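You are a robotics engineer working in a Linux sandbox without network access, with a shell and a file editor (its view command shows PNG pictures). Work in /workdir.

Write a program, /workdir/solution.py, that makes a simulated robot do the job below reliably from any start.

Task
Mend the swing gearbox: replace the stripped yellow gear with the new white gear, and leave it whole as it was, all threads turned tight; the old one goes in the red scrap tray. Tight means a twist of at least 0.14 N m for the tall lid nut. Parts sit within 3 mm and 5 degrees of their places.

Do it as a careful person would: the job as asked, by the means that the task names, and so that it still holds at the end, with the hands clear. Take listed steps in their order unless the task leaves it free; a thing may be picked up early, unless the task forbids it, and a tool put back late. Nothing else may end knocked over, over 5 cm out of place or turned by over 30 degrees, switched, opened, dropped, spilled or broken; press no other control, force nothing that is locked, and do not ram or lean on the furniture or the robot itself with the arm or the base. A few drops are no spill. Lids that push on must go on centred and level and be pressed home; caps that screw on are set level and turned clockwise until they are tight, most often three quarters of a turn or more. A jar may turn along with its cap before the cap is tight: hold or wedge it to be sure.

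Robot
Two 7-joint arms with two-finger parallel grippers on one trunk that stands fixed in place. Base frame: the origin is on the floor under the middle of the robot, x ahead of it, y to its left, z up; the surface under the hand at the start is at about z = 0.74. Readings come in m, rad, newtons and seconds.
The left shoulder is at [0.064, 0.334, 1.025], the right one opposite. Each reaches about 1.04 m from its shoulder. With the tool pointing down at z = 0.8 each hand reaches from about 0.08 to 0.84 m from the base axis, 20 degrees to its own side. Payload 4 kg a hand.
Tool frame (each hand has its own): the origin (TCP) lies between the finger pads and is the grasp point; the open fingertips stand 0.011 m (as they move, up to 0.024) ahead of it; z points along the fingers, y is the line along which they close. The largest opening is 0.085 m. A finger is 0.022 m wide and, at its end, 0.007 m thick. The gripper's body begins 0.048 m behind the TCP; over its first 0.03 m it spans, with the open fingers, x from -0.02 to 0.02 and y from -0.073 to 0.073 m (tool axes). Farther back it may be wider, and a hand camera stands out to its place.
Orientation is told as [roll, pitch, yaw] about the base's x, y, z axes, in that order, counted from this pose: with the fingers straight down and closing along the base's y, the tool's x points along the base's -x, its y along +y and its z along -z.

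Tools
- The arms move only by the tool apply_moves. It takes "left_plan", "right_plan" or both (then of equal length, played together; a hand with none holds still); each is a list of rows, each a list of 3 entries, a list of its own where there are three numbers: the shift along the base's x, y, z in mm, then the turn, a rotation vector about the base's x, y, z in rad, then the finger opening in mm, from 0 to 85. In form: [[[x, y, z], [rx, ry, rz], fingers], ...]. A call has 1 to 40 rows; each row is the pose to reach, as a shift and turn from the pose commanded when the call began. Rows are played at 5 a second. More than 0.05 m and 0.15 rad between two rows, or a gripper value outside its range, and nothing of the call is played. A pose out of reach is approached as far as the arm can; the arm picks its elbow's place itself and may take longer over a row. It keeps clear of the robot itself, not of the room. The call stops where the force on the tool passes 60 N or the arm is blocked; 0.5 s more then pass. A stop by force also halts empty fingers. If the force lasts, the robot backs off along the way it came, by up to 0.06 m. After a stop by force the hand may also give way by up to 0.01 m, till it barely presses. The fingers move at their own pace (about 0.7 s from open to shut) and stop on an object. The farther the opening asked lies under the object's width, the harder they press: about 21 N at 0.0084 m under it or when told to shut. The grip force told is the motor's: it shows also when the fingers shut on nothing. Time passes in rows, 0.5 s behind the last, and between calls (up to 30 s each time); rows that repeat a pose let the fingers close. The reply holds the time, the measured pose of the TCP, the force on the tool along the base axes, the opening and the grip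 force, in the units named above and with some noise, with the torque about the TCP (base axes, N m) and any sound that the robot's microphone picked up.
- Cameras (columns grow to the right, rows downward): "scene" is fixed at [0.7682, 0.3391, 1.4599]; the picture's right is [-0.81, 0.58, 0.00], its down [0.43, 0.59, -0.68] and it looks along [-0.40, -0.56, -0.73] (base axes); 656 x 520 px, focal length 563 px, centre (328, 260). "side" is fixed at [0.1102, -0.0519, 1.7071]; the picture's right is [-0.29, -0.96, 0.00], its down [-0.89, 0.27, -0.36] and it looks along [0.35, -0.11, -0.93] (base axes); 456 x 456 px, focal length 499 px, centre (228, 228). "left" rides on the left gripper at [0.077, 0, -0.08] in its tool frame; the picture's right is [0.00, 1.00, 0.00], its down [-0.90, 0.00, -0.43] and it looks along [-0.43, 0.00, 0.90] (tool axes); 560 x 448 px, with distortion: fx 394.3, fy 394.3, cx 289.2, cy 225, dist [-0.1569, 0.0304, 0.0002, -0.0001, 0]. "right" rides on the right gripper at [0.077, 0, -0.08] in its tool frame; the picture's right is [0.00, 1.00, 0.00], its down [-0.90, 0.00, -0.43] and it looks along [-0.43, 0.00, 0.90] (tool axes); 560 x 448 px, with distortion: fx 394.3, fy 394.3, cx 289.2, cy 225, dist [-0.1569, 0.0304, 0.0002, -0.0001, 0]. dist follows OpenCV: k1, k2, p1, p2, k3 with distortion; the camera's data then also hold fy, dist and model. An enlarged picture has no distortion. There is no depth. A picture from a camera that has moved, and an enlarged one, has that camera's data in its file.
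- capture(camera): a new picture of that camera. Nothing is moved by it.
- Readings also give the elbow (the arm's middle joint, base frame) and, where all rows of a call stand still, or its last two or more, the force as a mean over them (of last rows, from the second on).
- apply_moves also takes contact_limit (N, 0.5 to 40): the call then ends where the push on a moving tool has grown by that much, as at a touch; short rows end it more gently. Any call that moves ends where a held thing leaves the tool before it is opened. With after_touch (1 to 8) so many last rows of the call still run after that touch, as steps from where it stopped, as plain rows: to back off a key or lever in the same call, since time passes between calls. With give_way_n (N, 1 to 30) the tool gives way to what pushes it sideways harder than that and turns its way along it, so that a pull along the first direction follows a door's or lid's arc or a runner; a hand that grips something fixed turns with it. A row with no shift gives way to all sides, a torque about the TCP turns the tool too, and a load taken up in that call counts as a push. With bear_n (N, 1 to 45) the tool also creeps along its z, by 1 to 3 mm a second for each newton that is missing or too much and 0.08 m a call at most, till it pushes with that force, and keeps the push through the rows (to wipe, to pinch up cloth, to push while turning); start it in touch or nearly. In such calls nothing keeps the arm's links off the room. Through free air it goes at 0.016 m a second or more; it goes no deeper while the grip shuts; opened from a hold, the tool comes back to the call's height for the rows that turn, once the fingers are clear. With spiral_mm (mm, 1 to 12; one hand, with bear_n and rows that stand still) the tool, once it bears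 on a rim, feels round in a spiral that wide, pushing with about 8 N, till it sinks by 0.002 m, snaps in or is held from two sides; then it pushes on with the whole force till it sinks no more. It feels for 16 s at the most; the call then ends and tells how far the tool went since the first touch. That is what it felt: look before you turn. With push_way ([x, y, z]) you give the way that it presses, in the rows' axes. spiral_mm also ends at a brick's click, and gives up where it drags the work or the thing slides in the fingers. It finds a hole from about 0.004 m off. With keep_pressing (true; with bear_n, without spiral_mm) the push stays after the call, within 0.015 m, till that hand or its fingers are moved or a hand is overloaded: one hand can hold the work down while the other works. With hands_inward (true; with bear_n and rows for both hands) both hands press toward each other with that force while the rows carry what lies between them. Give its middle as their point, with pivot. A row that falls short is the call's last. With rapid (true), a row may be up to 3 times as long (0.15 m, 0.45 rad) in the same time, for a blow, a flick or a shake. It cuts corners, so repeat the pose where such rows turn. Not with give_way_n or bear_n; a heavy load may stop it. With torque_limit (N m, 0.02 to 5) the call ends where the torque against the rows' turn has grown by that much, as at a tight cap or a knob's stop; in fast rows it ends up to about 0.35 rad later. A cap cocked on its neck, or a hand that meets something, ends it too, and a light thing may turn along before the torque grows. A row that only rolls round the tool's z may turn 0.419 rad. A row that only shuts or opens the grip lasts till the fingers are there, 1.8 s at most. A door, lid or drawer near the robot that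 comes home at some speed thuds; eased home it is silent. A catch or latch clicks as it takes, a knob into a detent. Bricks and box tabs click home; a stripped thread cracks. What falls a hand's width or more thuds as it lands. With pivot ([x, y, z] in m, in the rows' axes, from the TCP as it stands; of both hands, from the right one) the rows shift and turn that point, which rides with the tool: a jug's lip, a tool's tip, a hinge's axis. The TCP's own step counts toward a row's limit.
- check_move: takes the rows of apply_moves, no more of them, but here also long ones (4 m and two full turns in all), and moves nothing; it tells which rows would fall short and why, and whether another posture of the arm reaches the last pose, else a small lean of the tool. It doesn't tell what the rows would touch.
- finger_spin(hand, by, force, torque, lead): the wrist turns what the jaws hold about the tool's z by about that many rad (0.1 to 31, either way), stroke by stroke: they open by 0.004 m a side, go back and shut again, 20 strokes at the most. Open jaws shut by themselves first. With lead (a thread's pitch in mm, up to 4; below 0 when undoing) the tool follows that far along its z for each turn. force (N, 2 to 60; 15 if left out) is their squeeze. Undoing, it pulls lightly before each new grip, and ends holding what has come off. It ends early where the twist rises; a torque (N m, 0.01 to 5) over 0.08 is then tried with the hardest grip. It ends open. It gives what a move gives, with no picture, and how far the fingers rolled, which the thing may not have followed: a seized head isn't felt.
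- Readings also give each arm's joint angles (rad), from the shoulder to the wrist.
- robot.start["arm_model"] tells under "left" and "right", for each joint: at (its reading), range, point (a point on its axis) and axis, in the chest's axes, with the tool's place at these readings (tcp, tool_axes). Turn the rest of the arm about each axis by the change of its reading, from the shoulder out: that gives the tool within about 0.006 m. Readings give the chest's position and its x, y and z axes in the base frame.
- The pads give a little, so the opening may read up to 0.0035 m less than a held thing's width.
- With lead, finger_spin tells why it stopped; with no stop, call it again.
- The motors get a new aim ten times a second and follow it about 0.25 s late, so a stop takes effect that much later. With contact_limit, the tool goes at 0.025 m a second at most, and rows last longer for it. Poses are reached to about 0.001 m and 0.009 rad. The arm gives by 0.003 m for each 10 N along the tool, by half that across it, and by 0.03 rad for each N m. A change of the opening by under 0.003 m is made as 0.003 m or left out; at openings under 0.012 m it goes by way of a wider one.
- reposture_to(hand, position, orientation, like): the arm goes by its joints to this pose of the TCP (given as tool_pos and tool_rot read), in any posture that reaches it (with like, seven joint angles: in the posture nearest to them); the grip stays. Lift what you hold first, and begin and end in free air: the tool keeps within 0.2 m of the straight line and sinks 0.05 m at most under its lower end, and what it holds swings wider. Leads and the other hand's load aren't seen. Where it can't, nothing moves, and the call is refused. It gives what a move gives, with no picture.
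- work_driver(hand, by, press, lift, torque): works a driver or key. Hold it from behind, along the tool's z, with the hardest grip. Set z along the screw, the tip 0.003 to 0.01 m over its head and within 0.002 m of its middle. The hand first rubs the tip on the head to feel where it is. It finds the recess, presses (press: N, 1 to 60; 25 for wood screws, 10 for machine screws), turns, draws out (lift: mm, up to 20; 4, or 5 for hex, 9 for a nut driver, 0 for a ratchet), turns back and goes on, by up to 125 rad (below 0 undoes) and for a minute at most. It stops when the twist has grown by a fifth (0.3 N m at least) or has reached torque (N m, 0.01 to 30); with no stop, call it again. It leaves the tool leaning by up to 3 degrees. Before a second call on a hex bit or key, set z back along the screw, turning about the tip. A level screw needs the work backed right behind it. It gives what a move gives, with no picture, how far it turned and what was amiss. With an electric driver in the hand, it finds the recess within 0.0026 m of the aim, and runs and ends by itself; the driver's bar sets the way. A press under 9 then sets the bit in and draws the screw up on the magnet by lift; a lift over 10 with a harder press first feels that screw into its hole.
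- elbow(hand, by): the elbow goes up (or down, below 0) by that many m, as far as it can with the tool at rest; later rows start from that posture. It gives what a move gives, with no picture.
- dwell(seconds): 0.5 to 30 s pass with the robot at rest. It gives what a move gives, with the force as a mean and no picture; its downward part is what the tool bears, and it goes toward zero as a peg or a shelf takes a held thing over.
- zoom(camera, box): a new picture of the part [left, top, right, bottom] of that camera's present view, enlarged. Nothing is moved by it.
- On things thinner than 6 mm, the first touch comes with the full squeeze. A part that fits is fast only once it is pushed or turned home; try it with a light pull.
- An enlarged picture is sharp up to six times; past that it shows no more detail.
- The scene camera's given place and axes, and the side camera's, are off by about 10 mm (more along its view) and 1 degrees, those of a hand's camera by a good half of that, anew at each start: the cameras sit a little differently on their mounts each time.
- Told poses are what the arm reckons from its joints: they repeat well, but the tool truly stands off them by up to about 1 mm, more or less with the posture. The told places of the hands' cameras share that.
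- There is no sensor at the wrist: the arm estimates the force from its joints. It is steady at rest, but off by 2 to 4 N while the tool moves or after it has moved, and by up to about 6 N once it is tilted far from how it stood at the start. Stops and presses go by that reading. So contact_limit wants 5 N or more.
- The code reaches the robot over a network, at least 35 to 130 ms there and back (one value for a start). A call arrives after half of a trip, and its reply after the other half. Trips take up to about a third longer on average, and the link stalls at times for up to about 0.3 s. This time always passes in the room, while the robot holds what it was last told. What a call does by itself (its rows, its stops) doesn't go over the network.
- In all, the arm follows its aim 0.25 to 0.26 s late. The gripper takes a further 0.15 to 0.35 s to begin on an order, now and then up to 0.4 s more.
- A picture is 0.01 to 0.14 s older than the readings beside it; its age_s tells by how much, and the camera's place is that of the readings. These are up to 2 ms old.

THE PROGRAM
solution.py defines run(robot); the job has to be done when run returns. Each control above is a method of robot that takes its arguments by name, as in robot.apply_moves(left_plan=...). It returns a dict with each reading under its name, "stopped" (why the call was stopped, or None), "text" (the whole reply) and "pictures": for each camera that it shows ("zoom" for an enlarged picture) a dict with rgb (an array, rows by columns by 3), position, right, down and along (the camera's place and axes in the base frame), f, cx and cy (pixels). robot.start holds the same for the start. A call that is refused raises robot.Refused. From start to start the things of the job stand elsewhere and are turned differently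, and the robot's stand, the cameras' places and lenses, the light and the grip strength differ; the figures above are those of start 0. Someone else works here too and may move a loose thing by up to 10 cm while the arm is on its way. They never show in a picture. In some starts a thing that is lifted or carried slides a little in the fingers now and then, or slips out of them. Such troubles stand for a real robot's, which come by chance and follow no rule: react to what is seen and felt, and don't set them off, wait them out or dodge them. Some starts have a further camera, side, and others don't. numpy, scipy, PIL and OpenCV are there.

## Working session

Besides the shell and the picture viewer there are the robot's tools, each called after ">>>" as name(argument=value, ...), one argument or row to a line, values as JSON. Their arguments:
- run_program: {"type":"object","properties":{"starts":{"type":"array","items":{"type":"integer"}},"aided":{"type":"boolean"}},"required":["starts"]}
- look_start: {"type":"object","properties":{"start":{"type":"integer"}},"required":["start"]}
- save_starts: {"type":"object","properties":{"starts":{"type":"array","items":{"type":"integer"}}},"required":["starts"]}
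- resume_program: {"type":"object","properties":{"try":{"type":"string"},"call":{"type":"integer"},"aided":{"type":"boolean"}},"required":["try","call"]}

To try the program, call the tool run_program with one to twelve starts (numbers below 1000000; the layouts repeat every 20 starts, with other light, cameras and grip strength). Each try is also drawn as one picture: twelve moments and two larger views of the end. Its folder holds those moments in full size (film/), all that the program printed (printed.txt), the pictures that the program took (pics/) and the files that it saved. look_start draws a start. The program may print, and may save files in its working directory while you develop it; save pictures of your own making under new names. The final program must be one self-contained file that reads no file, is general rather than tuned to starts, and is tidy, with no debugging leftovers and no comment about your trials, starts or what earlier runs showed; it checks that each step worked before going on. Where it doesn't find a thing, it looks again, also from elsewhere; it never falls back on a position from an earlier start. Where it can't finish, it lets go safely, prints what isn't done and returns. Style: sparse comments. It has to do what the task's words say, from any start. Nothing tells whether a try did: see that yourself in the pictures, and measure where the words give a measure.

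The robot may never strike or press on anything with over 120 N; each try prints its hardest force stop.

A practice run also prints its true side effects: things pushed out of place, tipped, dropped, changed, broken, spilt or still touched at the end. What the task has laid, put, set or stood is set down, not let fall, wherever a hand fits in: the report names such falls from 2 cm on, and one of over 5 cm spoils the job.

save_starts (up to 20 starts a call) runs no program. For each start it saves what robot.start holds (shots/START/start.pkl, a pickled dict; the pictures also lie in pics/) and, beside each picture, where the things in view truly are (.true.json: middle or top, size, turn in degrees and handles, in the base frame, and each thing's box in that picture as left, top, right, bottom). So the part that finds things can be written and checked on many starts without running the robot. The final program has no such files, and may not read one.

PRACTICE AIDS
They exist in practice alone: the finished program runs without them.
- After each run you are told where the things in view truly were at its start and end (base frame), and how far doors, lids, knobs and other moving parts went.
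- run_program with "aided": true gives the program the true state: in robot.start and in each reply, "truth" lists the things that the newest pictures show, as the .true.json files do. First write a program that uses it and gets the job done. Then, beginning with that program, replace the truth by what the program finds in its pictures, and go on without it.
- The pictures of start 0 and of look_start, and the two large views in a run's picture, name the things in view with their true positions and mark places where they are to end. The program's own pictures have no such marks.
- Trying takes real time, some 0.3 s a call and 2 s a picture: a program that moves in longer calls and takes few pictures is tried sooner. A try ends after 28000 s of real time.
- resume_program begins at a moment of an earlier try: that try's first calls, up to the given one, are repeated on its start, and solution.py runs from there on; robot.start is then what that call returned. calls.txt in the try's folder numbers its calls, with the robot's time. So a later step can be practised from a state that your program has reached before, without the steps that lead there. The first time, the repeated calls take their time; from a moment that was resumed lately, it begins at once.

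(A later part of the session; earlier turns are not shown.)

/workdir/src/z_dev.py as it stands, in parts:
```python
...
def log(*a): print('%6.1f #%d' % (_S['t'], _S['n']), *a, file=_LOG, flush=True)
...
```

```bash
cd /workdir; cut -c1-220 runs/024_start0/log.txt | head -190
```

```text
   4.1 #1         TRUE new white gear (0.273, -0.125, 0.75) -86.0 0
   4.1 #1         TRUE gearbox lid (0.39, -0.157, 0.816) -90.0 0
   4.1 #1         TRUE tall lid nut (0.39, -0.108, 0.822) -90.0 0
   4.1 #1         TRUE tall lid nut (0.39, -0.206, 0.822) -90.0 0
   4.1 #1         TRUE blue swing knob (0.39, -0.15, 0.851) -90.0 0
   4.1 #1         TRUE red scrap tray (0.413, -0.335, 0.754) -109.0 0
   4.1 #1         TRUE table fan motor (0.439, -0.147, 0.795) -90.0 0
   4.1 #1      apply_ 0  [ 313.6 -337.  1015.7] [0.0, 0.0, 0.0] F [-0.5  0.  -0.4] Tz 0.0 w85.1 g0 ey-0.13 q7 -2.37 left joints allow a turn about the tool's z of: [0.349, -6.283]
  12.1 #2         TRUE tall lid nut (0.39, -0.108, 0.822) -90.0 0
  12.1 #2         TRUE tall lid nut (0.39, -0.206, 0.822) -90.0 0
  12.1 #2      repost 0  [ 390.3 -296.  1076.2] [0.006, 0.351, 1.574] F [-3.7  1.9 -1.8] Tz 0.12 w85.1 g0 ey-0.28 q7 -1.89
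  13.1 #3         TRUE tall lid nut (0.39, -0.108, 0.822) -90.0 0
  13.1 #3         TRUE tall lid nut (0.39, -0.206, 0.822) -90.0 0
  13.1 #3      apply_ 2 {'contact_limit': 10} [ 389.4 -296.9 1077. ] [-0.007, 0.347, 1.569] F [-3.4  2.2 -1.2] Tz 0.12 w85.1 g0 ey-0.28 q7 -1.91
  13.1 #4         TRUE tall lid nut (0.39, -0.108, 0.822) -90.0 0
  13.1 #4         TRUE tall lid nut (0.39, -0.206, 0.822) -90.0 0
  13.1 #4       look 0 pose-aim [-0.3  -0.16  0.22] [ 1. -3.  0.]
  15.6 #5         TRUE tall lid nut (0.39, -0.108, 0.822) -90.0 0
  15.6 #5         TRUE tall lid nut (0.39, -0.206, 0.822) -90.0 0
  15.6 #5         TRUE gearbox parts board (0.355, 0.035, 0.75) -90.0 0
  15.6 #5      apply_ 8  [ 389.6 -126.9 1077.1] [-0.007, 0.347, 1.569] F [-1.8 -0.5 -1.7] Tz -0.03 w85.1 g0 ey-0.18 q7 -2.11
  15.6 #6         TRUE tall lid nut (0.39, -0.108, 0.822) -90.0 0
  15.6 #6         TRUE tall lid nut (0.39, -0.206, 0.822) -90.0 0
  15.6 #6       look 1 pose-aim [-0.36 -0.27  0.27] [ 1. -3.  0.]
  18.0 #7         TRUE tall lid nut (0.39, -0.108, 0.822) -90.0 0
  18.0 #7         TRUE tall lid nut (0.39, -0.206, 0.822) -90.0 0
  18.0 #7      apply_ 8  [ 389.9   42.7 1076.3] [-0.001, 0.354, 1.571] F [-1.4  0.6  0.1] Tz 0.02 w85.1 g0 ey-0.07 q7 -2.27
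  18.0 #8         TRUE tall lid nut (0.39, -0.108, 0.822) -90.0 0
  18.0 #8         TRUE tall lid nut (0.39, -0.206, 0.822) -90.0 0
  18.0 #8       look 2 pose-aim [-0.05 -0.38 -0.18] [-1. -1. -0.]
  18.0 #8    find_gearbox 0.92 [ 393.86 -146.42  736.3 ] r[0.011, -0.006, 0.014] 2.4s
  23.1 #9         TRUE tall lid nut (0.39, -0.108, 0.822) -90.0 0
  23.1 #9         TRUE tall lid nut (0.39, -0.206, 0.822) -90.0 0
  23.1 #9      apply_ 10  [ 393.9 -154.1  913. ] [0.003, -0.002, 1.569] F [ 1.3  1.3 -0.4] Tz -0.1 w85.1 g0 ey-0.21 q7 -1.78
  23.1 #10         TRUE tall lid nut (0.39, -0.108, 0.822) -90.0 0
  23.1 #10         TRUE tall lid nut (0.39, -0.206, 0.822) -90.0 0
  23.1 #10       look 3 pose-aim [0.07 0.26 0.3 ] [ 1.  3. -1.]
  25.1 #11         TRUE tall lid nut (0.39, -0.108, 0.822) -90.0 0
  25.1 #11         TRUE tall lid nut (0.39, -0.206, 0.822) -90.0 0
  25.1 #11      apply_ 6  [ 394.  -126.   917.2] [0.0, 0.353, 1.573] F [-1.6  3.   0.2] Tz 0.01 w85.1 g0 ey-0.12 q7 -2.10
  25.1 #12         TRUE tall lid nut (0.39, -0.108, 0.822) -90.0 0
  25.1 #12         TRUE tall lid nut (0.39, -0.206, 0.822) -90.0 0
  25.1 #12       look 4 pose-aim [-0.13 -0.03  0.01] [0. 1. 1.]
  27.7 #13         TRUE tall lid nut (0.39, -0.108, 0.822) -90.0 0
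  27.7 #13         TRUE tall lid nut (0.39, -0.206, 0.822) -90.0 0
  27.7 #13      apply_ 9  [ 423.5 -144.3  926.2] [0.302, -0.003, 2.167] F [-0.8  2.6  1.1] Tz -0.01 w85.1 g0 ey-0.17 q7 -1.26
  27.7 #14         TRUE tall lid nut (0.39, -0.108, 0.822) -90.0 0
  27.7 #14         TRUE tall lid nut (0.39, -0.206, 0.822) -90.0 0
  27.7 #14       look 5 pose-aim [ 0.08  0.48 -0.15] [ 1.  0. -1.]
  30.7 #15         TRUE tall lid nut (0.39, -0.108, 0.822) -90.0 0
  30.7 #15         TRUE tall lid nut (0.39, -0.206, 0.822) -90.0 0
  30.7 #15      apply_ 11  [ 403.1 -153.4  930.4] [-0.002, 0.004, 3.138] F [ 0.7  1.7 -0.1] Tz -0.02 w85.1 g0 ey-0.26 q7 -0.39
  30.7 #16         TRUE tall lid nut (0.39, -0.108, 0.822) -90.0 0
  30.7 #16         TRUE tall lid nut (0.39, -0.206, 0.822) -90.0 0
  30.7 #16       look 6 pose-aim [0.   0.55 0.05] [ 1. -2. -2.]
  34.5 #17         TRUE tall lid nut (0.39, -0.108, 0.822) -90.0 0
  34.5 #17         TRUE tall lid nut (0.39, -0.206, 0.822) -90.0 0
  34.5 #17      apply_ 15  [ 394.  -144.4  931.1] [0.001, 0.001, -1.568] F [ 0.9  1.3 -1.5] Tz -0.08 w85.1 g0 ey-0.29 q7 1.01
  34.5 #18         TRUE tall lid nut (0.39, -0.108, 0.822) -90.0 0
  34.5 #18         TRUE tall lid nut (0.39, -0.206, 0.822) -90.0 0
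  34.5 #18       look 7 pose-aim [-0.17  0.1  -0.13] [ 2. -0.  2.]
  37.5 #19         TRUE tall lid nut (0.39, -0.108, 0.822) -90.0 0
  37.5 #19         TRUE tall lid nut (0.39, -0.206, 0.822) -90.0 0
  37.5 #19      apply_ 11  [ 377.3 -164.8  987.7] [-0.002, 0.352, -2.541] F [-1.1 -0.4 -2.2] Tz -0.19 w85.1 g0 ey-0.34 q7 0.26
  37.5 #20         TRUE tall lid nut (0.39, -0.108, 0.822) -90.0 0
  37.5 #20         TRUE tall lid nut (0.39, -0.206, 0.822) -90.0 0
  37.5 #20       look 8 pose-aim [0.26 0.7  0.1 ] [ 2. -1.  1.]
  37.5 #20    calibrate 0.83 [ 390.13 -149.25  739.66] r[0.003, -0.001, 0.001] 1.5s
  37.5 #20 find_support tray
  37.5 #20    find_oblong 0.74 [ 413.39 -334.17  739.93] r[0.0, 0.0, 2.817] 0.5s
  41.9 #21         TRUE tall lid nut (0.39, -0.108, 0.822) -90.0 0
  41.9 #21         TRUE tall lid nut (0.39, -0.206, 0.822) -90.0 0
  41.9 #21      apply_ 8  [ 421.3 -334.7  916.8] [-0.002, 0.197, -3.138] F [-0.9  0.3 -1.3] Tz 0.01 w85.1 g0 ey-0.33 q7 0.08
  41.9 #22         TRUE tall lid nut (0.39, -0.108, 0.822) -90.0 0
  41.9 #22         TRUE tall lid nut (0.39, -0.206, 0.822) -90.0 0
  41.9 #22       look 9 pose-aim [-0.06  0.34 -0.13] [1. 2. 2.]
  41.9 #22        fit TRAY 0.87 moved [ 0.03 -0.66  0.01]
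  41.9 #22   -> find_support tray None [ 413.42 -334.83  739.67] r[-0.0, -0.0, 2.817]
  41.9 #22 find_support board
  41.9 #22    find_oblong 0.83 [354.95  35.9  739.77] r[0.002, 0.0, -0.0] 0.6s
  46.6 #23         TRUE tall lid nut (0.39, -0.108, 0.822) -90.0 0
  46.6 #23         TRUE tall lid nut (0.39, -0.206, 0.822) -90.0 0
  46.6 #23      apply_ 15  [354.8  28.1 917.4] [0.004, 0.199, 1.569] F [-1.5  1.7 -1.1] Tz 0.07 w85.1 g0 ey-0.06 q7 -2.14
  46.6 #24         TRUE tall lid nut (0.39, -0.108, 0.822) -90.0 0
  46.6 #24         TRUE tall lid nut (0.39, -0.206, 0.822) -90.0 0
  46.6 #24       look 10 pose-aim [-0.19  0.75 -0.28] [1. 1. 0.]
  46.6 #24        fit BOARD 0.84 moved [ 0.2  -0.03  0.  ]
  46.6 #24        fit PEGS 0.77 moved [ 0.02 -0.13 -0.26]
  46.6 #24        fit PEGS 0.12 moved [-0.31 -0.05 -0.08]
  46.6 #24   -> find_support board None [355.18  35.74 739.41] r[0.0, -0.0, 0.005]
  46.6 #24 seek new gear
  49.6 #25         TRUE tall lid nut (0.39, -0.108, 0.822) -90.0 0
  49.6 #25         TRUE tall lid nut (0.39, -0.206, 0.822) -90.0 0
  49.6 #25      apply_ 10  [595.5  -9.8 912.6] [0.003, 0.096, 1.567] F [-1.   0.2 -0.8] Tz -0.03 w85.1 g0 ey-0.07 q7 -1.87
  49.6 #26         TRUE tall lid nut (0.39, -0.108, 0.822) -90.0 0
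  49.6 #26         TRUE tall lid nut (0.39, -0.206, 0.822) -90.0 0
  49.6 #26       look 11 pose-aim [0.07 0.3  0.1 ] [ 2.  1. -2.]
  49.6 #27         TRUE tall lid nut (0.39, -0.108, 0.822) -90.0 0
  49.6 #27         TRUE tall lid nut (0.39, -0.206, 0.822) -90.0 0
  53.5 #28         TRUE tall lid nut (0.39, -0.108, 0.822) -90.0 0
  53.5 #28         TRUE tall lid nut (0.39, -0.206, 0.822) -90.0 0
  53.5 #28      apply_ 15  [614.    9.6 912.7] [0.0, 0.103, -3.138] F [-1.3 -0.5 -2. ] Tz 0.03 w85.1 g0 ey-0.11 q7 -0.41
  53.5 #29         TRUE tall lid nut (0.39, -0.108, 0.822) -90.0 0
  53.5 #29         TRUE tall lid nut (0.39, -0.206, 0.822) -90.0 0
  53.5 #29       look 13 pose-aim [-0.07  0.35  0.  ] [ 1. -1.  1.]
  53.5 #30         TRUE tall lid nut (0.39, -0.108, 0.822) -90.0 0
  53.5 #30         TRUE tall lid nut (0.39, -0.206, 0.822) -90.0 0
  53.5 #30    find_part 0.24 [614.95   2.98 760.89] r[-0.276, -0.518, 0.168] 1.6s
  59.1 #31         TRUE tall lid nut (0.39, -0.108, 0.822) -90.0 0
  59.1 #31         TRUE tall lid nut (0.39, -0.206, 0.822) -90.0 0
  59.1 #31      apply_ 15  [ 700.3 -167.5  912.7] [-0.003, 0.104, 1.569] F [-1.6 -0.9 -1.3] Tz -0.08 w85.1 g0 ey-0.16 q7 -1.64
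  59.1 #32         TRUE tall lid nut (0.39, -0.108, 0.822) -90.0 0
  59.1 #32         TRUE tall lid nut (0.39, -0.206, 0.822) -90.0 0
  59.1 #32       look 15 pose-aim [-0.25 -0.17  0.12] [-2. -1. -1.]
  59.1 #33         TRUE tall lid nut (0.39, -0.108, 0.822) -90.0 0
  59.1 #33         TRUE tall lid nut (0.39, -0.206, 0.822) -90.0 0
  63.1 #34         TRUE tall lid nut (0.39, -0.108, 0.822) -90.0 0
  63.1 #34         TRUE tall lid nut (0.39, -0.206, 0.822) -90.0 0
  63.1 #34      apply_ 15  [ 719.8 -147.   912. ] [0.002, 0.096, -3.141] F [ 0.8  0.1 -2.1] Tz -0.03 w85.1 g0 ey-0.19 q7 -0.13
  63.1 #35         TRUE tall lid nut (0.39, -0.108, 0.822) -90.0 0
  63.1 #35         TRUE tall lid nut (0.39, -0.206, 0.822) -90.0 0
  63.1 #35       look 17 pose-aim [-0.1   0.43 -0.28] [ 0.  1. -0.]
  63.1 #36         TRUE tall lid nut (0.39, -0.108, 0.822) -90.0 0
  63.1 #36         TRUE tall lid nut (0.39, -0.206, 0.822) -90.0 0
  63.1 #36    find_part 0.17 [ 716.38 -158.81  748.73] r[-0.259, -0.601, 0.128] 1.6s
  68.7 #37         TRUE tall lid nut (0.39, -0.108, 0.822) -90.0 0
  68.7 #37         TRUE tall lid nut (0.39, -0.206, 0.822) -90.0 0
  68.7 #37      apply_ 15  [ 272.4 -145.4  912.3] [0.0, 0.103, 1.569] F [ 1.8  0.6 -2.5] Tz -0.05 w85.1 g0 ey-0.19 q7 -1.95
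  68.7 #38         TRUE tall lid nut (0.39, -0.108, 0.822) -90.0 0
  68.7 #38         TRUE tall lid nut (0.39, -0.206, 0.822) -90.0 0
  68.7 #38       look 19 pose-aim [-0.46  0.18 -0.38] [-1.  0. -1.]
  68.7 #39         TRUE tall lid nut (0.39, -0.108, 0.822) -90.0 0
  68.7 #39         TRUE tall lid nut (0.39, -0.206, 0.822) -90.0 0
  72.7 #40         TRUE tall lid nut (0.39, -0.108, 0.822) -90.0 0
  72.7 #40         TRUE tall lid nut (0.39, -0.206, 0.822) -90.0 0
  72.7 #40      apply_ 15  [ 291.4 -126.2  912.6] [0.002, 0.099, -3.14] F [-0.9  0.6 -1.8] Tz 0.06 w85.1 g0 ey-0.26 q7 -0.64
  72.7 #41         TRUE tall lid nut (0.39, -0.108, 0.822) -90.0 0
  72.7 #41         TRUE tall lid nut (0.39, -0.206, 0.822) -90.0 0
  72.7 #41       look 21 pose-aim [-0.12  0.25  0.2 ] [-1. -1.  1.]
  72.7 #42         TRUE tall lid nut (0.39, -0.108, 0.822) -90.0 0
  72.7 #42         TRUE tall lid nut (0.39, -0.206, 0.822) -90.0 0
  72.7 #42    find_part 0.68 [ 272.85 -124.45  740.37] r[-0.0, -0.0, 0.028] 1.6s
  72.7 #42   -> seek new gear None [ 272.85 -124.45  740.37] r[-0.0, -0.0, 0.028]
  72.7 #42 take knob
  77.2 #43         TRUE tall lid nut (0.39, -0.108, 0.822) -90.0 0
  77.2 #43         TRUE tall lid nut (0.39, -0.206, 0.822) -90.0 0
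  77.2 #43      apply_ 6  [ 389.9 -150.2  901.2] [-0.005, 0.005, -3.138] F [-0.4  0.2 -1.4] Tz 0.02 w46.5 g0 ey-0.19 q7 -0.14
  77.2 #44         TRUE tall lid nut (0.39, -0.108, 0.822) -90.0 0
  77.2 #44         TRUE tall lid nut (0.39, -0.206, 0.822) -90.0 0
  77.2 #44       look 23 pose-aim [-0.15  0.32 -0.2 ] [ 1. -2.  2.]
  77.2 #45         TRUE tall lid nut (0.39, -0.108, 0.822) -90.0 0
  77.2 #45         TRUE tall lid nut (0.39, -0.206, 0.822) -90.0 0
  77.2 #45        fit GEARBOX 0.44 moved [-0.51  0.1   0.01]
  77.2 #45        fit GEARBOX 0.15 moved [ 0.53 -0.77 -0.  ]
  77.2 #45        fit GEARBOX 0.14 moved [-0.14 -0.2  -0.  ]
  77.2 #45   -> track gearbox True [ 389.62 -149.15  739.67] r[0.003, -0.001, 0.001]
  77.2 #45        fit KNOB 0.55 moved [0.47 0.03 0.02]
  77.2 #45   -> sight knob True local [ 0.47  0.03 99.02] r[0.0, -0.0, -0.0]
  79.6 #46         TRUE tall lid nut (0.39, -0.108, 0.822) -90.0 0
  79.6 #46         TRUE tall lid nut (0.39, -0.206, 0.822) -90.0 0
  79.6 #46      apply_ 2  [ 390.2 -150.1  902.3] [-0.004, -0.002, 3.142] F [-1.7  0.4 -1.2] Tz 0.04 w33.9 g0 ey-0.19 q7 -0.14
  81.9 #47         TRUE tall lid nut (0.39, -0.108, 0.822) -90.0 0
  81.9 #47         TRUE tall lid nut (0.39, -0.206, 0.822) -90.0 0
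  81.9 #47      apply_ 8 {'contact_limit': 7} [ 390.2 -149.5  873.8] [-0.004, -0.002, 3.142] F [-0.8  0.3  0.9] Tz 0.13 w33.9 g0 ey-0.18 q7 -0.10
  83.5 #48         TRUE tall lid nut (0.39, -0.108, 0.822) -90.0 0
  83.5 #48         TRUE tall lid nut (0.39, -0.206, 0.822) -90.0 0
  83.5 #48      apply_ 2  [ 390.1 -149.9  873.9] [-0.004, -0.002, 3.14] F [-1.1 -1.3  1.3] Tz 0.07 w19.9 g18 ey-0.18 q7 -0.10
  85.5 #49         TRUE tall lid nut (0.39, -0.108, 0.822) -90.0 0
  85.5 #49         TRUE tall lid nut (0.39, -0.206, 0.822) -90.0 0
  85.5 #49         TRUE blue swing knob (0.39, -0.149, 0.877) -90.0 0
  85.5 #49      apply_ 7 {'contact_limit': 14} [ 390.3 -149.3  899.6] [-0.004, -0.002, 3.142] F [-0.2  1.  -0.7] Tz -0.17 w19.9 g18 ey-0.19 q7 -0.15 heard: pop
  85.5 #49   -> take knob None [ 390.16 -148.81  864.39] r[0.003, -0.001, 0.003]
  85.5 #49 put knob
  88.9 #50         TRUE tall lid nut (0.39, -0.108, 0.822) -90.0 0
  88.9 #50         TRUE tall lid nut (0.39, -0.206, 0.822) -90.0 0
  88.9 #50         TRUE blue swing knob (0.293, 0.069, 0.889) -180.0 0
  88.9 #50      apply_ 13  [293.3  69.6 911.4] [0.002, -0.009, 1.569] F [ 0.   1.1 -1.5] Tz -0.14 w19.9 g18 ey-0.06 q7 -2.02
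  93.9 #51         TRUE tall lid nut (0.39, -0.108, 0.822) -90.0 0
  93.9 #51         TRUE tall lid nut (0.39, -0.206, 0.822) -90.0 0
  93.9 #51         TRUE blue swing knob (0.293, 0.069, 0.787) -180.0 0
  93.9 #51      apply_ 22 {'contact_limit': 10} [292.9  69.6 809.2] [0.002, -0.009, 1.572] F [-0.7 -0.4 -1.3] Tz 0.02 w19.9 g18 ey-0.02 q7 -1.90
  93.9 #52         TRUE tall lid nut (0.39, -0.108, 0.822) -90.0 0
  93.9 #52         TRUE tall lid nut (0.39, -0.206, 0.822) -90.0 0
  93.9 #52       look 25 pose-aim [-0.07  0.24 -0.33] [4. 2. 0.]
  93.9 #53         TRUE tall lid nut (0.39, -0.108, 0.822) -90.0 0
  93.9 #53         TRUE tall lid nut (0.39, -0.206, 0.822) -90.0 0
  93.9 #53 sight_held knob was [  0.07  -0.35 -35.22] r[-0.001, -0.003, -3.139]
  93.9 #53        fit KNOB 0.68 moved [-0.31 -0.1   0.03]
  93.9 #53   -> sight_held knob 0.67573917 local [ -0.02  -0.04 -35.18] r[-0.0, -0.002, -3.139]
  93.9 #53        fit BOARD 0.59 moved [-0.11  0.24  0.04]
```

```bash
cd /workdir && cat > dev/lg.sh <<'EOF'
#!/bin/bash
# lg.sh run from to
f=$(ls -d /workdir/runs/$1*)/log.txt
awk -v a=${2:-0} -v b=${3:-99999} '{n=$2; sub("#","",n); if (n+0>=a && n+0<=b) print}' $f | grep -v "${4:-TRUE tall}" | sed 's/  */ /g; s/apply_ //; s/contact_limit/cl/' | cut -c1-230
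EOF
chmod +x dev/lg.sh; dev/lg.sh 024 53 | grep -v "look \|fit GEARBOX 0.[01]" | head -210
```

```text
 93.9 #53 sight_held knob was [ 0.07 -0.35 -35.22] r[-0.001, -0.003, -3.139]
 93.9 #53 fit KNOB 0.68 moved [-0.31 -0.1 0.03]
 93.9 #53 -> sight_held knob 0.67573917 local [ -0.02 -0.04 -35.18] r[-0.0, -0.002, -3.139]
 93.9 #53 fit BOARD 0.59 moved [-0.11 0.24 0.04]
 93.9 #53 fit PEGS 0.57 moved [ 0.15 -0.04 0.05]
 93.9 #53 -> track board True [355.21 35.93 739.49] r[0.0, -0.0, 0.005]
 93.9 #53 lower knob
 96.0 #54 TRUE blue swing knob (0.293, 0.069, 0.781) -180.0 0
 96.0 #54 3 [292.8 69.9 804. ] [-0.001, 0.002, 1.575] F [-0.2 0.4 -0.9] Tz 0.01 w19.9 g18 ey-0.02 q7 -1.91
 98.8 #55 TRUE blue swing knob (0.293, 0.069, 0.764) -180.0 0
 98.8 #55 11 {'cl': 6} [293.3 69.5 786.9] [0.0, 0.002, 1.572] F [-2.2 0.1 2. ] Tz 0.15 w19.9 g18 ey-0.01 q7 -1.88
 98.8 #55 -> lower knob True [293.34 69.41 751.72] r[-0.0, -0.004, -1.567]
 100.7 #56 TRUE blue swing knob (0.293, 0.069, 0.764) 180.0 0
 100.7 #56 2 [293.3 69.4 787. ] [0.0, 0.004, 1.572] F [-1.5 1.2 -2.8] Tz 0.14 w33.9 g0 ey-0.01 q7 -1.88
 102.3 #57 5 [293. 69.2 814.4] [0.0, 0.002, 1.572] F [-0.7 0. -1.6] Tz -0.17 w33.9 g0 ey-0.02 q7 -1.92
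 102.3 #59 fit BOARD 0.62 moved [-0.37 0.32 0.04]
 102.3 #59 fit PEGS 0.67 moved [ 0.5 -0.22 0.05]
 102.3 #59 -> track board True [355.34 36.04 739.58] r[0.0, -0.0, 0.003]
 102.3 #59 fit KNOB 0.70 moved [-0.36 -0.11 0.02]
 102.3 #59 -> sight knob True local [-62.36 33.89 11.82] r[-0.0, 0.0, -1.572]
 102.3 #59 -> put knob True [292.87 69.72 751.41] r[-0.0, 0.0, -1.569]
 102.3 #59 take lid nut
 106.5 #60 15 [ 389.6 -107.9 898.5] [-0.009, -0.004, 3.14] F [-0.5 0.8 1.7] Tz -0.05 w42.8 g0 ey-0.18 q7 -0.24
 108.1 #61 5 {'cl': 10} [ 389.4 -108.4 879.4] [-0.007, -0.004, 3.136] F [-1.4 1.2 0.4] Tz 0.12 w42.8 g0 ey-0.17 q7 -0.22
 108.1 #63 fit GEARBOX 0.61 moved [ 0.14 -0.04 0. ]
 108.1 #63 -> track gearbox True [ 389.76 -149.18 739.67] r[0.003, -0.001, -0.001]
 108.1 #63 fit NUT 0.77 moved [-0.4 0.1 0.14]
 108.1 #63 -> sight lid nut True local [-0.4 42.1 62.14] r[-0.002, -0.0, 0.0]
 112.9 #64 17 [ 389.8 -107.2 880.2] [0.0, 0.0, 0.904] F [ 0.3 1.4 -1.8] Tz -0.02 w30.8 g0 ey-0.06 q7 -2.06
 114.9 #65 7 {'cl': 7} [ 389.7 -107.3 856.1] [0.0, 0.0, 0.904] F [-1. 0.6 -1.3] Tz 0.12 w30.8 g0 ey-0.05 q7 -2.02
 116.3 #66 2 [ 390.3 -107.9 856.3] [-0.002, 0.0, 0.904] F [ 1. -1.6 -1.5] Tz 0.04 w19.6 g16 ey-0.05 q7 -2.02
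 116.3 #66 unscrew lid nut
 124.2 #67 TRUE gearbox lid (0.39, -0.157, 0.817) -90.0 0
 124.2 #67 36 [ 390.1 -107.7 856.9] [0.002, -0.002, -0.379] F [ 1.5 0. -3.5] Tz 0.02 w19.6 g16 ey-0.25 q7 2.05
 125.7 #68 2 [ 389.4 -107.5 856.8] [0.002, -0.002, -0.379] F [-1.2 2. -3.9] Tz 0.0 w30.8 g0 ey-0.25 q7 2.05
 133.7 #69 36 [ 389.8 -107.4 856.5] [0.004, 0.001, 0.901] F [-0.1 1.6 -1.9] Tz -0.04 w30.8 g0 ey-0.05 q7 -2.02
 134.6 #70 1 [ 389.3 -107.7 856.7] [0.002, 0.002, 0.902] F [-0.3 2. -1.5] Tz -0.03 w30.8 g0 ey-0.05 q7 -2.02
 136.2 #71 2 [ 390.2 -108.1 856.9] [0.0, 0.002, 0.901] F [ 1.8 0.5 -1.9] Tz -0.05 w19.9 g17 ey-0.05 q7 -2.02
 144.0 #72 36 [ 389.9 -107.8 857.6] [0.004, -0.003, -0.38] F [ 2.5 -0.8 -0.4] Tz -0.11 w19.9 g17 ey-0.25 q7 2.06
 145.5 #73 2 [ 389.1 -107.1 857.5] [0.003, -0.003, -0.379] F [ 0.3 1. -0.8] Tz -0.09 w30.8 g0 ey-0.25 q7 2.06
 153.3 #74 36 [ 388.7 -107.2 857.4] [-0.003, 0.0, 0.902] F [ 1.3 1.2 -0.4] Tz -0.01 w30.8 g0 ey-0.05 q7 -2.02
 154.1 #75 1 [ 389.4 -107.6 857.3] [0.002, 0.0, 0.899] F [ 1. 0.8 -0.3] Tz -0.06 w30.8 g0 ey-0.05 q7 -2.02
 155.6 #76 2 [ 389.8 -108. 857.4] [0.0, 0.0, 0.899] F [ 3.2 -0.6 -0.1] Tz -0.06 w19.6 g16 ey-0.05 q7 -2.02
 163.4 #77 36 [ 389.8 -107.4 858.1] [0.0, -0.002, -0.382] F [ 0.6 -0.8 -1.5] Tz -0.04 w19.6 g16 ey-0.25 q7 2.05
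 164.8 #78 2 [ 389.5 -107.3 858. ] [0.0, -0.002, -0.384] F [-0.2 -0.4 -1.5] Tz -0.05 w31.6 g0 ey-0.25 q7 2.05
 172.7 #79 36 [ 389.1 -107.8 857.9] [0.003, 0.002, 0.898] F [-1. 1.5 -3.1] Tz 0.05 w31.6 g0 ey-0.05 q7 -2.02
 173.5 #80 1 [ 389.2 -107.8 858. ] [0.005, 0.002, 0.902] F [-0.9 1.6 -3.2] Tz 0.07 w31.6 g0 ey-0.06 q7 -2.02
 175.1 #81 2 [ 389.9 -108. 858.3] [-0.002, 0.0, 0.901] F [ 1.7 0.2 -2.7] Tz -0.04 w19.9 g17 ey-0.05 q7 -2.02
 183.0 #82 36 [ 389.7 -107.5 858.9] [0.002, -0.004, -0.382] F [ 0.3 0.2 -1.2] Tz -0.06 w19.9 g17 ey-0.25 q7 2.07
 184.4 #83 2 [ 389.4 -107.2 858.8] [0.002, -0.004, -0.382] F [-0.7 1.5 -0.6] Tz -0.1 w30.8 g0 ey-0.25 q7 2.06
 192.2 #84 36 [ 389.7 -107.1 859. ] [-0.002, 0.003, 0.902] F [-1.1 1.3 -2.6] Tz 0.0 w30.8 g0 ey-0.05 q7 -2.02
 193.1 #85 1 [ 389.2 -108.1 857.9] [-0.002, -0.002, 0.899] F [-0.6 1.3 -1.8] Tz -0.01 w30.8 g0 ey-0.05 q7 -2.02
 194.7 #86 2 [ 389.7 -108.3 858.1] [-0.003, -0.002, 0.899] F [ 0.6 0.4 -1.6] Tz 0.07 w19.3 g16 ey-0.05 q7 -2.02
 202.7 #87 36 [ 389.5 -107.5 858.8] [0.004, -0.004, -0.38] F [-0.5 1.8 -1.5] Tz -0.06 w19.3 g16 ey-0.25 q7 2.06
 204.1 #88 2 [ 389.5 -107.6 858.8] [0.004, -0.004, -0.38] F [-0.8 2. -1.4] Tz -0.05 w31.6 g0 ey-0.25 q7 2.06
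 211.9 #89 36 [ 389.6 -107.2 859. ] [0.002, -0.004, 0.897] F [-0.8 1.5 -0.9] Tz -0.15 w31.6 g0 ey-0.05 q7 -2.02
 212.8 #90 1 [ 389.7 -107.4 859. ] [0.002, -0.003, 0.9] F [-0.7 1.2 -1.1] Tz -0.15 w31.6 g0 ey-0.06 q7 -2.02
 214.4 #91 2 [ 390.2 -107.7 859.3] [0.0, -0.003, 0.9] F [ 0.6 -0.5 -0.8] Tz -0.1 w19.9 g17 ey-0.06 q7 -2.02
 222.2 #92 36 [ 389.5 -107.6 859.4] [0.002, -0.002, -0.381] F [-0.1 2. -2.2] Tz -0.07 w19.9 g17 ey-0.25 q7 2.06
 224.1 #93 6 {'cl': 6} [ 389.2 -107.6 863.9] [0.002, -0.002, -0.384] F [-1.1 3. -2. ] Tz -0.23 w19.9 g18 ey-0.25 q7 2.06
 224.1 #93 -> unscrew lid nut None [ 389.34 -107.26 810.76] r[0.001, -0.002, -0.001]
 226.1 #94 7 {'cl': 14} [ 388.8 -107.6 889.6] [0.002, -0.002, -0.384] F [ 0.3 1.6 -0.7] Tz -0.22 w19.9 g17 ey-0.26 q7 2.07
 226.1 #94 -> take lid nut None [ 388.94 -107.26 836.46] r[0.001, -0.002, -0.001]
 226.1 #94 put lid nut
 233.2 #95 32 [417.7 78.2 929.6] [-0.004, 0.001, 1.59] F [-0.2 0.9 -0.8] Tz -0.07 w19.9 g17 ey-0.06 q7 -2.00
 238.3 #96 22 {'cl': 10} [417.5 77.7 826.3] [-0.002, 0.001, 1.581] F [-0.6 -0.4 -1.1] Tz 0.09 w19.9 g18 ey-0.03 q7 -1.93
 238.3 #98 sight_held lid nut was [ -0.11 0.26 -53.14] r[0.0, 0.001, 0.383]
 238.3 #98 fit NUT 0.89 moved [0.26 0.29 0.09]
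 238.3 #98 -> sight_held lid nut 0.8873246 local [ 0.18 -0. -53.05] r[0.001, -0.002, 0.383]
 238.3 #98 fit BOARD 0.66 moved [-0.19 -0.01 0.01]
 238.3 #98 fit PEGS 0.59 moved [-0.05 0.09 0.04]
 238.3 #98 -> track board True [355.09 36.11 739.64] r[0.0, -0.0, -0.001]
 238.3 #98 lower lid nut
 240.1 #99 3 [417.4 78.1 821.2] [-0.004, 0.0, 1.583] F [ 0.2 0. -2.1] Tz 0.11 w19.9 g17 ey-0.02 q7 -1.93
 243.3 #100 TRUE blue swing knob (0.293, 0.069, 0.764) -180.0 0
 243.3 #100 11 {'cl': 6} [416.7 77.6 805.8] [-0.004, 0.0, 1.583] F [ 0.7 -0.5 -1.2] Tz 0.06 w19.9 g17 ey-0.02 q7 -1.90 stopped in row 11 (right hand): the force on the tool changed by as much as was asked; the commanded pose now l
 243.3 #100 -> lower lid nut True [416.91 77.79 752.75] r[-0.003, -0.001, 1.966]
 244.7 #101 2 [416.7 77.6 805.8] [-0.004, 0.0, 1.583] F [ 0.7 -0.5 -1.4] Tz 0.08 w30.8 g0 ey-0.02 q7 -1.90
 246.3 #102 5 [416.7 77.8 829.6] [-0.004, 0.0, 1.583] F [ 2. -0.5 -1. ] Tz -0.25 w30.8 g0 ey-0.02 q7 -1.92
 246.3 #104 fit BOARD 0.67 moved [0.07 0.06 0.02]
 246.3 #104 fit PEGS 0.74 moved [ 0.17 -0.39 -0.02]
 246.3 #104 -> track board True [355.33 35.78 739.64] r[0.0, -0.0, 0.004]
 246.3 #104 fit NUT 0.21 moved [-0.2 0.21 0.02]
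 246.3 #104 -> sight lid nut False local [62. 42. 11.8] r[0.0, 0.0, 1.962]
 246.3 #104 -> put lid nut False [417.15 78.06 751.46] r[-0.0, -0.0, 1.967]
 246.3 #104 take lid nut
 248.4 #105 2 {'cl': 10} [417.1 78.6 829.3] [0.002, 0.009, 1.574] F [ 1.5 -0.9 -1.6] Tz -0.13 w42.8 g0 ey-0.02 q7 -1.94
 248.4 #107 fit BOARD 0.73 moved [-0.43 0.01 -0.01]
 248.4 #107 fit PEGS 0.76 moved [ 0.23 -0.31 -0. ]
 248.4 #107 -> track board True [355.14 35.48 739.63] r[0.0, -0.0, 0.007]
 248.4 #107 fit NUT 0.38 moved [-0.51 -0. -0. ]
 248.4 #107 -> sight lid nut True local [61.49 42. 11.8 ] r[0.001, -0.001, 1.962]
 250.0 #108 2 [416. 78. 830.3] [0.002, -0.002, 1.574] F [ 1.2 -1.3 -0.1] Tz -0.06 w30.8 g0 ey-0.02 q7 -1.93
 252.2 #109 7 {'cl': 7} [416.8 77.5 805.3] [0.004, -0.002, 1.574] F [0.1 0.1 0. ] Tz 0.02 w30.8 g0 ey-0.02 q7 -1.91
 253.8 #110 2 [416.7 77.5 805.2] [0.004, -0.002, 1.574] F [ 0.1 -0.1 0. ] Tz 0.0 w19.9 g16 ey-0.02 q7 -1.91
 255.7 #111 6 {'cl': 14} [417. 77.8 828.6] [0.002, -0.002, 1.574] F [-0.6 -0.1 -2.1] Tz -0.21 w19.9 g17 ey-0.03 q7 -1.93
 255.7 #111 -> take lid nut None [416.73 78.22 774.84] r[-0.001, -0.0, 1.97]
 255.7 #111 put lid nut
 256.8 #112 2 {'cl': 10} [418. 76.9 827.9] [0.004, -0.002, 1.574] F [-1.1 0. -2. ] Tz -0.19 w19.9 g16 ey-0.03 q7 -1.93
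 256.8 #114 sight_held lid nut was [ 0.32 0.16 -53.76] r[-0.002, 0.002, 0.396]
 256.8 #114 fit NUT 0.48 moved [0.21 0.43 0.05]
 256.8 #114 -> sight_held lid nut 0.4769291 local [ 0.75 -0.05 -53.71] r[-0.009, -0.002, 0.396]
 256.8 #114 fit BOARD 0.70 moved [-0.11 0.6 0.02]
 256.8 #114 fit PEGS 0.62 moved [ 0.03 -0.26 0.06]
 256.8 #114 -> track board True [355.06 35.82 739.71] r[0.0, -0.0, 0.007]
 256.8 #114 lower lid nut
 258.6 #115 3 [417.2 77.5 821.5] [0.009, 0.007, 1.575] F [-0.7 1.7 -1. ] Tz 0.01 w19.9 g16 ey-0.02 q7 -1.93
 261.2 #116 10 {'cl': 6} [417.7 78.3 805.1] [0.009, 0.005, 1.574] F [0. 0.8 3.3] Tz 0.12 w19.9 g17 ey-0.02 q7 -1.92
 261.2 #116 -> lower lid nut True [417.27 78.78 751.39] r[0.001, -0.0, 1.97]
 262.7 #117 2 [417.3 78.4 803.9] [0.009, 0.005, 1.574] F [ 0.3 1.9 -0.2] Tz 0.12 w30.8 g0 ey-0.02 q7 -1.92
 264.4 #118 5 [417.4 77.5 829.5] [0.009, 0.005, 1.574] F [ 0.1 -0.8 0.2] Tz -0.25 w30.8 g0 ey-0.03 q7 -1.94
 264.4 #120 fit BOARD 0.76 moved [-0.07 0.15 -0.02]
 264.4 #120 fit PEGS 0.75 moved [ 0.34 0.64 -0.02]
 264.4 #120 -> track board True [355.33 36.61 739.66] r[0.0, -0.0, -0.003]
 264.4 #120 fit NUT 0.26 moved [-0.32 0.24 0.03]
 264.4 #120 -> sight lid nut False local [62. 42. 11.8] r[0.0, 0.0, 1.962]
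 264.4 #120 -> put lid nut False [417.46 78.4 751.47] r[-0.0, -0.0, 1.959]
 264.4 #120 take lid nut
 266.4 #121 2 {'cl': 10} [417.4 78.9 829.6] [0.0, -0.004, 1.567] F [-0.2 -0.9 0.4] Tz -0.15 w42.8 g0 ey-0.03 q7 -1.94
 266.4 #123 fit BOARD 0.73 moved [-0.38 -0.58 -0.02]
 266.4 #123 fit PEGS 0.66 moved [ 0.37 0.72 -0.01]
 266.4 #123 -> track board True [355.31 36.76 739.63] r[0.0, -0.0, -0.008]
 266.4 #123 fit NUT 0.21 moved [-0.28 0.38 0.01]
 266.4 #123 -> sight lid nut False local [62. 42. 11.8] r[0.0, 0.0, 1.962]
 266.4 #123 seek lid nut
 268.7 #124 6 [418. 57.7 967.1] [0.0, 0.196, 1.574] F [-0.3 2.1 -1.5] Tz -0.01 w42.8 g0 ey-0.04 q7 -2.09
 270.5 #126 5 [417.1 68.4 912. ] [0.002, 0.101, 1.566] F [ 0.9 2. -0.4] Tz -0.03 w42.8 g0 ey-0.04 q7 -2.05
 274.5 #129 15 [436.5 87.4 912.8] [-0.003, 0.103, 3.141] F [-0.1 -1.1 -1.7] Tz -0.03 w42.8 g0 ey-0.09 q7 -0.68
 274.5 #131 find_part 0.66 [416.87 78.73 753.67] r[-0.001, 0.0, -0.027] 0.1s
 274.5 #131 -> seek lid nut None [416.87 78.73 753.67] r[-0.001, 0.0, -0.027]
 278.3 #132 13 [417.4 78.7 898.6] [0.0, 0.001, 1.539] F [ 0.3 1.6 -1.7] Tz -0.12 w42.8 g0 ey-0.05 q7 -2.02
 281.9 #133 15 {'cl': 10} [417. 78.1 831.5] [0.0, 0.003, 1.543] F [ 0.5 2.6 -1.3] Tz 0.14 w42.8 g0 ey-0.02 q7 -1.97
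 281.9 #135 -> track table True [ 0. 0. 739.66] r[0.0, 0.0, 0.0]
 281.9 #135 fit NUT 0.80 moved [-0.21 -0.24 -0.06]
 281.9 #135 -> sight lid nut True local [416.65 78.49 13.96] r[-0.002, -0.0, -0.027]
 283.8 #136 2 [417.2 78.5 832. ] [0.0, 0.002, 1.543] F [ 0.6 2.6 -1.1] Tz 0.01 w30.8 g0 ey-0.02 q7 -1.97
 285.8 #137 7 {'cl': 7} [416.7 78.6 807.2] [0.0, 0.002, 1.543] F [ 0.4 1.6 -1.3] Tz 0.06 w30.8 g0 ey-0.02 q7 -1.95
 287.3 #138 2 [416.5 78.7 807.6] [0.0, 0.002, 1.543] F [ 0.2 1.7 -1.3] Tz 0.03 w19.9 g16 ey-0.02 q7 -1.95
 288.7 #139 4 {'cl': 14} [416.6 78.7 822.5] [0.0, 0.002, 1.543] F [ 0.1 -0.4 -2. ] Tz -0.22 w19.9 g16 ey-0.02 q7 -1.96
 288.7 #139 -> take lid nut None [416.75 78.49 768.52] r[-0.002, -0.0, -0.027]
 288.7 #139 put lid nut
 290.0 #140 3 {'cl': 10} [417.5 78.6 827.9] [0.0, 0.002, 1.562] F [-1.8 -1.2 -1.5] Tz -0.16 w19.9 g16 ey-0.02 q7 -1.95
 290.0 #142 sight_held lid nut was [ -0.1 -0.16 -53.98] r[-0.0, -0.0, -1.57]
 290.0 #142 fit NUT 0.80 moved [ 0.13 -0.28 -0.38]
 290.0 #142 -> sight_held lid nut 0.802443 local [ -0.38 -0.29 -54.36] r[-0.003, -0.01, -1.57]
 290.0 #142 fit BOARD 0.70 moved [-0.38 -0.48 -0.02]
 290.0 #142 fit PEGS 0.62 moved [ 0.14 -0.34 0.02]
 290.0 #142 -> track board True [355.08 35.94 739.63] r[0.0, -0.0, 0.009]
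 290.0 #142 lower lid nut
 291.8 #143 3 [416.6 78.4 822.6] [0.01, -0.007, 1.579] F [ 0.3 -0.8 -1.3] Tz 0.0 w19.9 g17 ey-0.02 q7 -1.92
 295.0 #144 TRUE gearbox parts board (0.355, 0.036, 0.75) -90.0 0
 295.0 #144 11 {'cl': 6} [417.3 79.1 807.7] [0.01, -0.007, 1.579] F [-0.5 0.4 -0.2] Tz 0.1 w19.9 g17 ey-0.02 q7 -1.91 stopped in row 11 (right hand): the force on the tool changed by as much as was asked; the commanded pose now li
 312.2 #145 TRUE blue swing knob (0.294, 0.07, 0.764) -179.0 0
 312.2 #145 TRUE gearbox parts board (0.356, 0.036, 0.75) -89.0 0
 312.2 #145 3 {'bear_n': 8, 'spiral_mm': 3} [417.9 81. 804. ] [0.014, -0.004, 1.555] F [-2.4 0.1 7.8] Tz -0.1 w19.3 g16 ey-0.02 q7 -1.95 the right tool went since the first touch: [0.0002, 0.0017, -0.0037]
 312.2 #145 -> lower lid nut True [417.43 80.84 749.64] r[0.001, 0.004, -0.015]
 314.1 #146 2 [417.7 80.8 804.1] [0.014, -0.004, 1.555] F [ 0.3 1.6 -0.1] Tz -0.16 w31.6 g0 ey-0.02 q7 -1.95
 315.7 #147 5 [418.8 80.7 824.8] [0.014, -0.003, 1.573] F [ 0.5 -0.2 -0.4] Tz -0.18 w31.6 g0 ey-0.03 q7 -1.95
 315.7 #149 fit BOARD 0.70 moved [ 0.84 0.78 -0.01]
 315.7 #149 fit PEGS 0.66 moved [ 0.19 -0.29 -0. ]
 315.7 #149 -> track board True [356.11 36.42 739.61] r[0.0, -0.0, 0.014]
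 315.7 #149 fit NUT 0.24 moved [-0.25 0.25 0.03]
 315.7 #149 -> sight lid nut False local [62. 42. 11.8] r[0.0, 0.0, -0.007]
 315.7 #149 -> put lid nut False [417.5 79.3 751.42] r[0.0, -0.0, 0.008]
 315.7 #149 take lid nut
 317.8 #150 2 {'cl': 10} [417.8 79.2 827.6] [-0.005, 0.0, 1.588] F [ 1.2 0.9 -0.3] Tz -0.21 w43.7 g0 ey-0.03 q7 -1.94
 317.8 #152 fit BOARD 0.66 moved [-0.16 0.51 0.02]
 317.8 #152 fit PEGS 0.73 moved [ 0.25 -0.37 -0.04]
 317.8 #152 -> track board True [356.2 36.57 739.59] r[0.0, -0.0, 0.015]
 317.8 #152 fit NUT 0.28 moved [-0.21 0.27 0.03]
 317.8 #152 -> sight lid nut False local [62. 42. 11.8] r[0.0, 0.0, -0.007]
 317.8 #152 seek lid nut
 320.1 #153 6 [417.7 59. 966.2] [0.0, 0.201, 1.573] F [-0.6 1.6 -0.5] Tz -0.06 w43.7 g0 ey-0.04 q7 -2.12
 321.9 #155 5 [417.6 71. 912.3] [0.003, 0.1, 1.574] F [-0.4 0.3 -1.2] Tz -0.03 w43.7 g0 ey-0.04 q7 -2.06
 325.9 #158 15 [436.9 91. 912.1] [0.004, 0.1, -3.138] F [-0.2 0.2 -1.8] Tz -0.1 w43.7 g0 ey-0.09 q7 -0.71
 325.9 #160 find_part 0.61 [416.57 79.69 753.26] r[-0.001, 0.001, 0.011] 0.2s
 325.9 #160 -> seek lid nut None [416.57 79.69 753.26] r[-0.001, 0.001, 0.011]
 329.7 #161 13 [416.5 79.8 897.8] [-0.005, 0.0, 1.581] F [ 0. -0.9 1. ] Tz -0.03 w43.7 g0 ey-0.05 q7 -2.01
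 333.3 #162 15 {'cl': 10} [416.3 79.2 830.8] [-0.004, 0.002, 1.583] F [-2.8 -0.7 0.5] Tz -0.06 w43.7 g0 ey-0.03 q7 -1.96
 333.3 #164 -> track table True [ 0. 0. 739.66] r[0.0, 0.0, 0.0]
 333.3 #164 fit NUT 0.87 moved [ 0.12 -0.07 -0.09]
 333.3 #164 -> sight lid nut True local [416.69 79.62 13.5 ] r[-0.003, 0.001, 0.011]
 334.9 #165 2 [417.1 80.1 831.3] [-0.006, 0.002, 1.583] F [-2.3 -0.4 -0.3] Tz -0.05 w31.6 g0 ey-0.03 q7 -1.96
 336.9 #166 7 {'cl': 7} [416.6 79.7 806.9] [0.009, 0.003, 1.583] F [-0.6 0.7 -0.1] Tz 0.05 w31.6 g0 ey-0.02 q7 -1.94
 338.4 #167 2 [416.6 79.7 807. ] [0.009, 0.003, 1.585] F [-0.6 0.7 0.2] Tz 0.03 w19.6 g17 ey-0.02 q7 -1.94
 339.8 #168 TRUE blue swing knob (0.293, 0.07, 0.764) -179.0 0
 339.8 #168 4 {'cl': 14} [416.7 79.4 821.8] [0.007, 0.003, 1.585] F [-0.4 -0.6 -0.8] Tz -0.28 w19.6 g16 ey-0.03 q7 -1.95
 339.8 #168 -> take lid nut None [416.9 79.32 767.97] r[-0.003, -0.001, 0.011]
 339.8 #168 put lid nut
 341.2 #169 3 {'cl': 10} [417. 79.1 827.6] [0.014, -0.001, 1.585] F [ 0.4 -0.6 -1.7] Tz -0.2 w19.6 g17 ey-0.03 q7 -1.95
 341.2 #171 sight_held lid nut was [ 0.08 -0.57 -53.83] r[0.0, -0.008, -1.574]
 341.2 #171 fit NUT 0.81 moved [ 0.11 -0.39 -0.07]
 341.2 #171 -> sight_held lid nut 0.81301105 local [ -0.31 -0.68 -53.9 ] r[-0.003, -0.021, -1.574]
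 341.2 #171 fit BOARD 0.63 moved [-0.35 0.21 0. ]
 341.2 #171 fit PEGS 0.66 moved [ 0.17 -0.21 0.05]
 341.2 #171 -> track board True [356.03 36.56 739.65] r[0.0, -0.0, 0.014]
 341.2 #171 lower lid nut
 343.1 #172 3 [418.3 79.4 821.7] [0.019, -0.004, 1.59] F [ 0. 0. -1.7] Tz 0.07 w19.6 g17 ey-0.03 q7 -1.94
 345.7 #173 10 {'cl': 6} [418.4 79.8 806.9] [0.021, -0.004, 1.59] F [-0.2 -0.9 3.2] Tz 0.11 w19.6 g16 ey-0.02 q7 -1.93
 362.7 #174 TRUE blue swing knob (0.294, 0.069, 0.764) -179.0 0
 362.7 #174 TRUE gearbox parts board (0.357, 0.036, 0.75) -89.0 0
 362.7 #174 3 {'bear_n': 8, 'spiral_mm': 3} [419.5 80.3 803.7] [0.026, -0.012, 1.576] F [-3.2 2.7 4.5] Tz -0.04 w19.3 g18 ey-0.03 q7 -1.93 the right tool went since the first touch: [0.0009, 0.0003, -0.0032]
 362.7 #174 -> lower lid nut True [418.78 80.63 749.8 ] r[0.009, 0.005, 0.002]
 364.6 #175 2 [419.3 80.1 803.7] [0.026, -0.012, 1.576] F [-1.2 0.7 -1.8] Tz -0.08 w31.6 g0 ey-0.03 q7 -1.94
 366.2 #176 5 [420.3 77.6 825.3] [0.023, 0.0, 1.585] F [-0.1 -0.8 -0.7] Tz -0.12 w31.6 g0 ey-0.03 q7 -1.95
 366.2 #178 fit BOARD 0.70 moved [0.87 0.15 0.04]
 366.2 #178 fit PEGS 0.72 moved [ 0.23 0.26 -0.05]
 366.2 #178 -> track board True [357.13 36.98 739.65] r[0.0, -0.0, 0.016]
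 366.2 #178 fit NUT 0.29 moved [-0.26 0.3 0.08]
 366.2 #178 -> sight lid nut False local [62. 42. 11.8] r[0.0, 0.0, -0.012]
```

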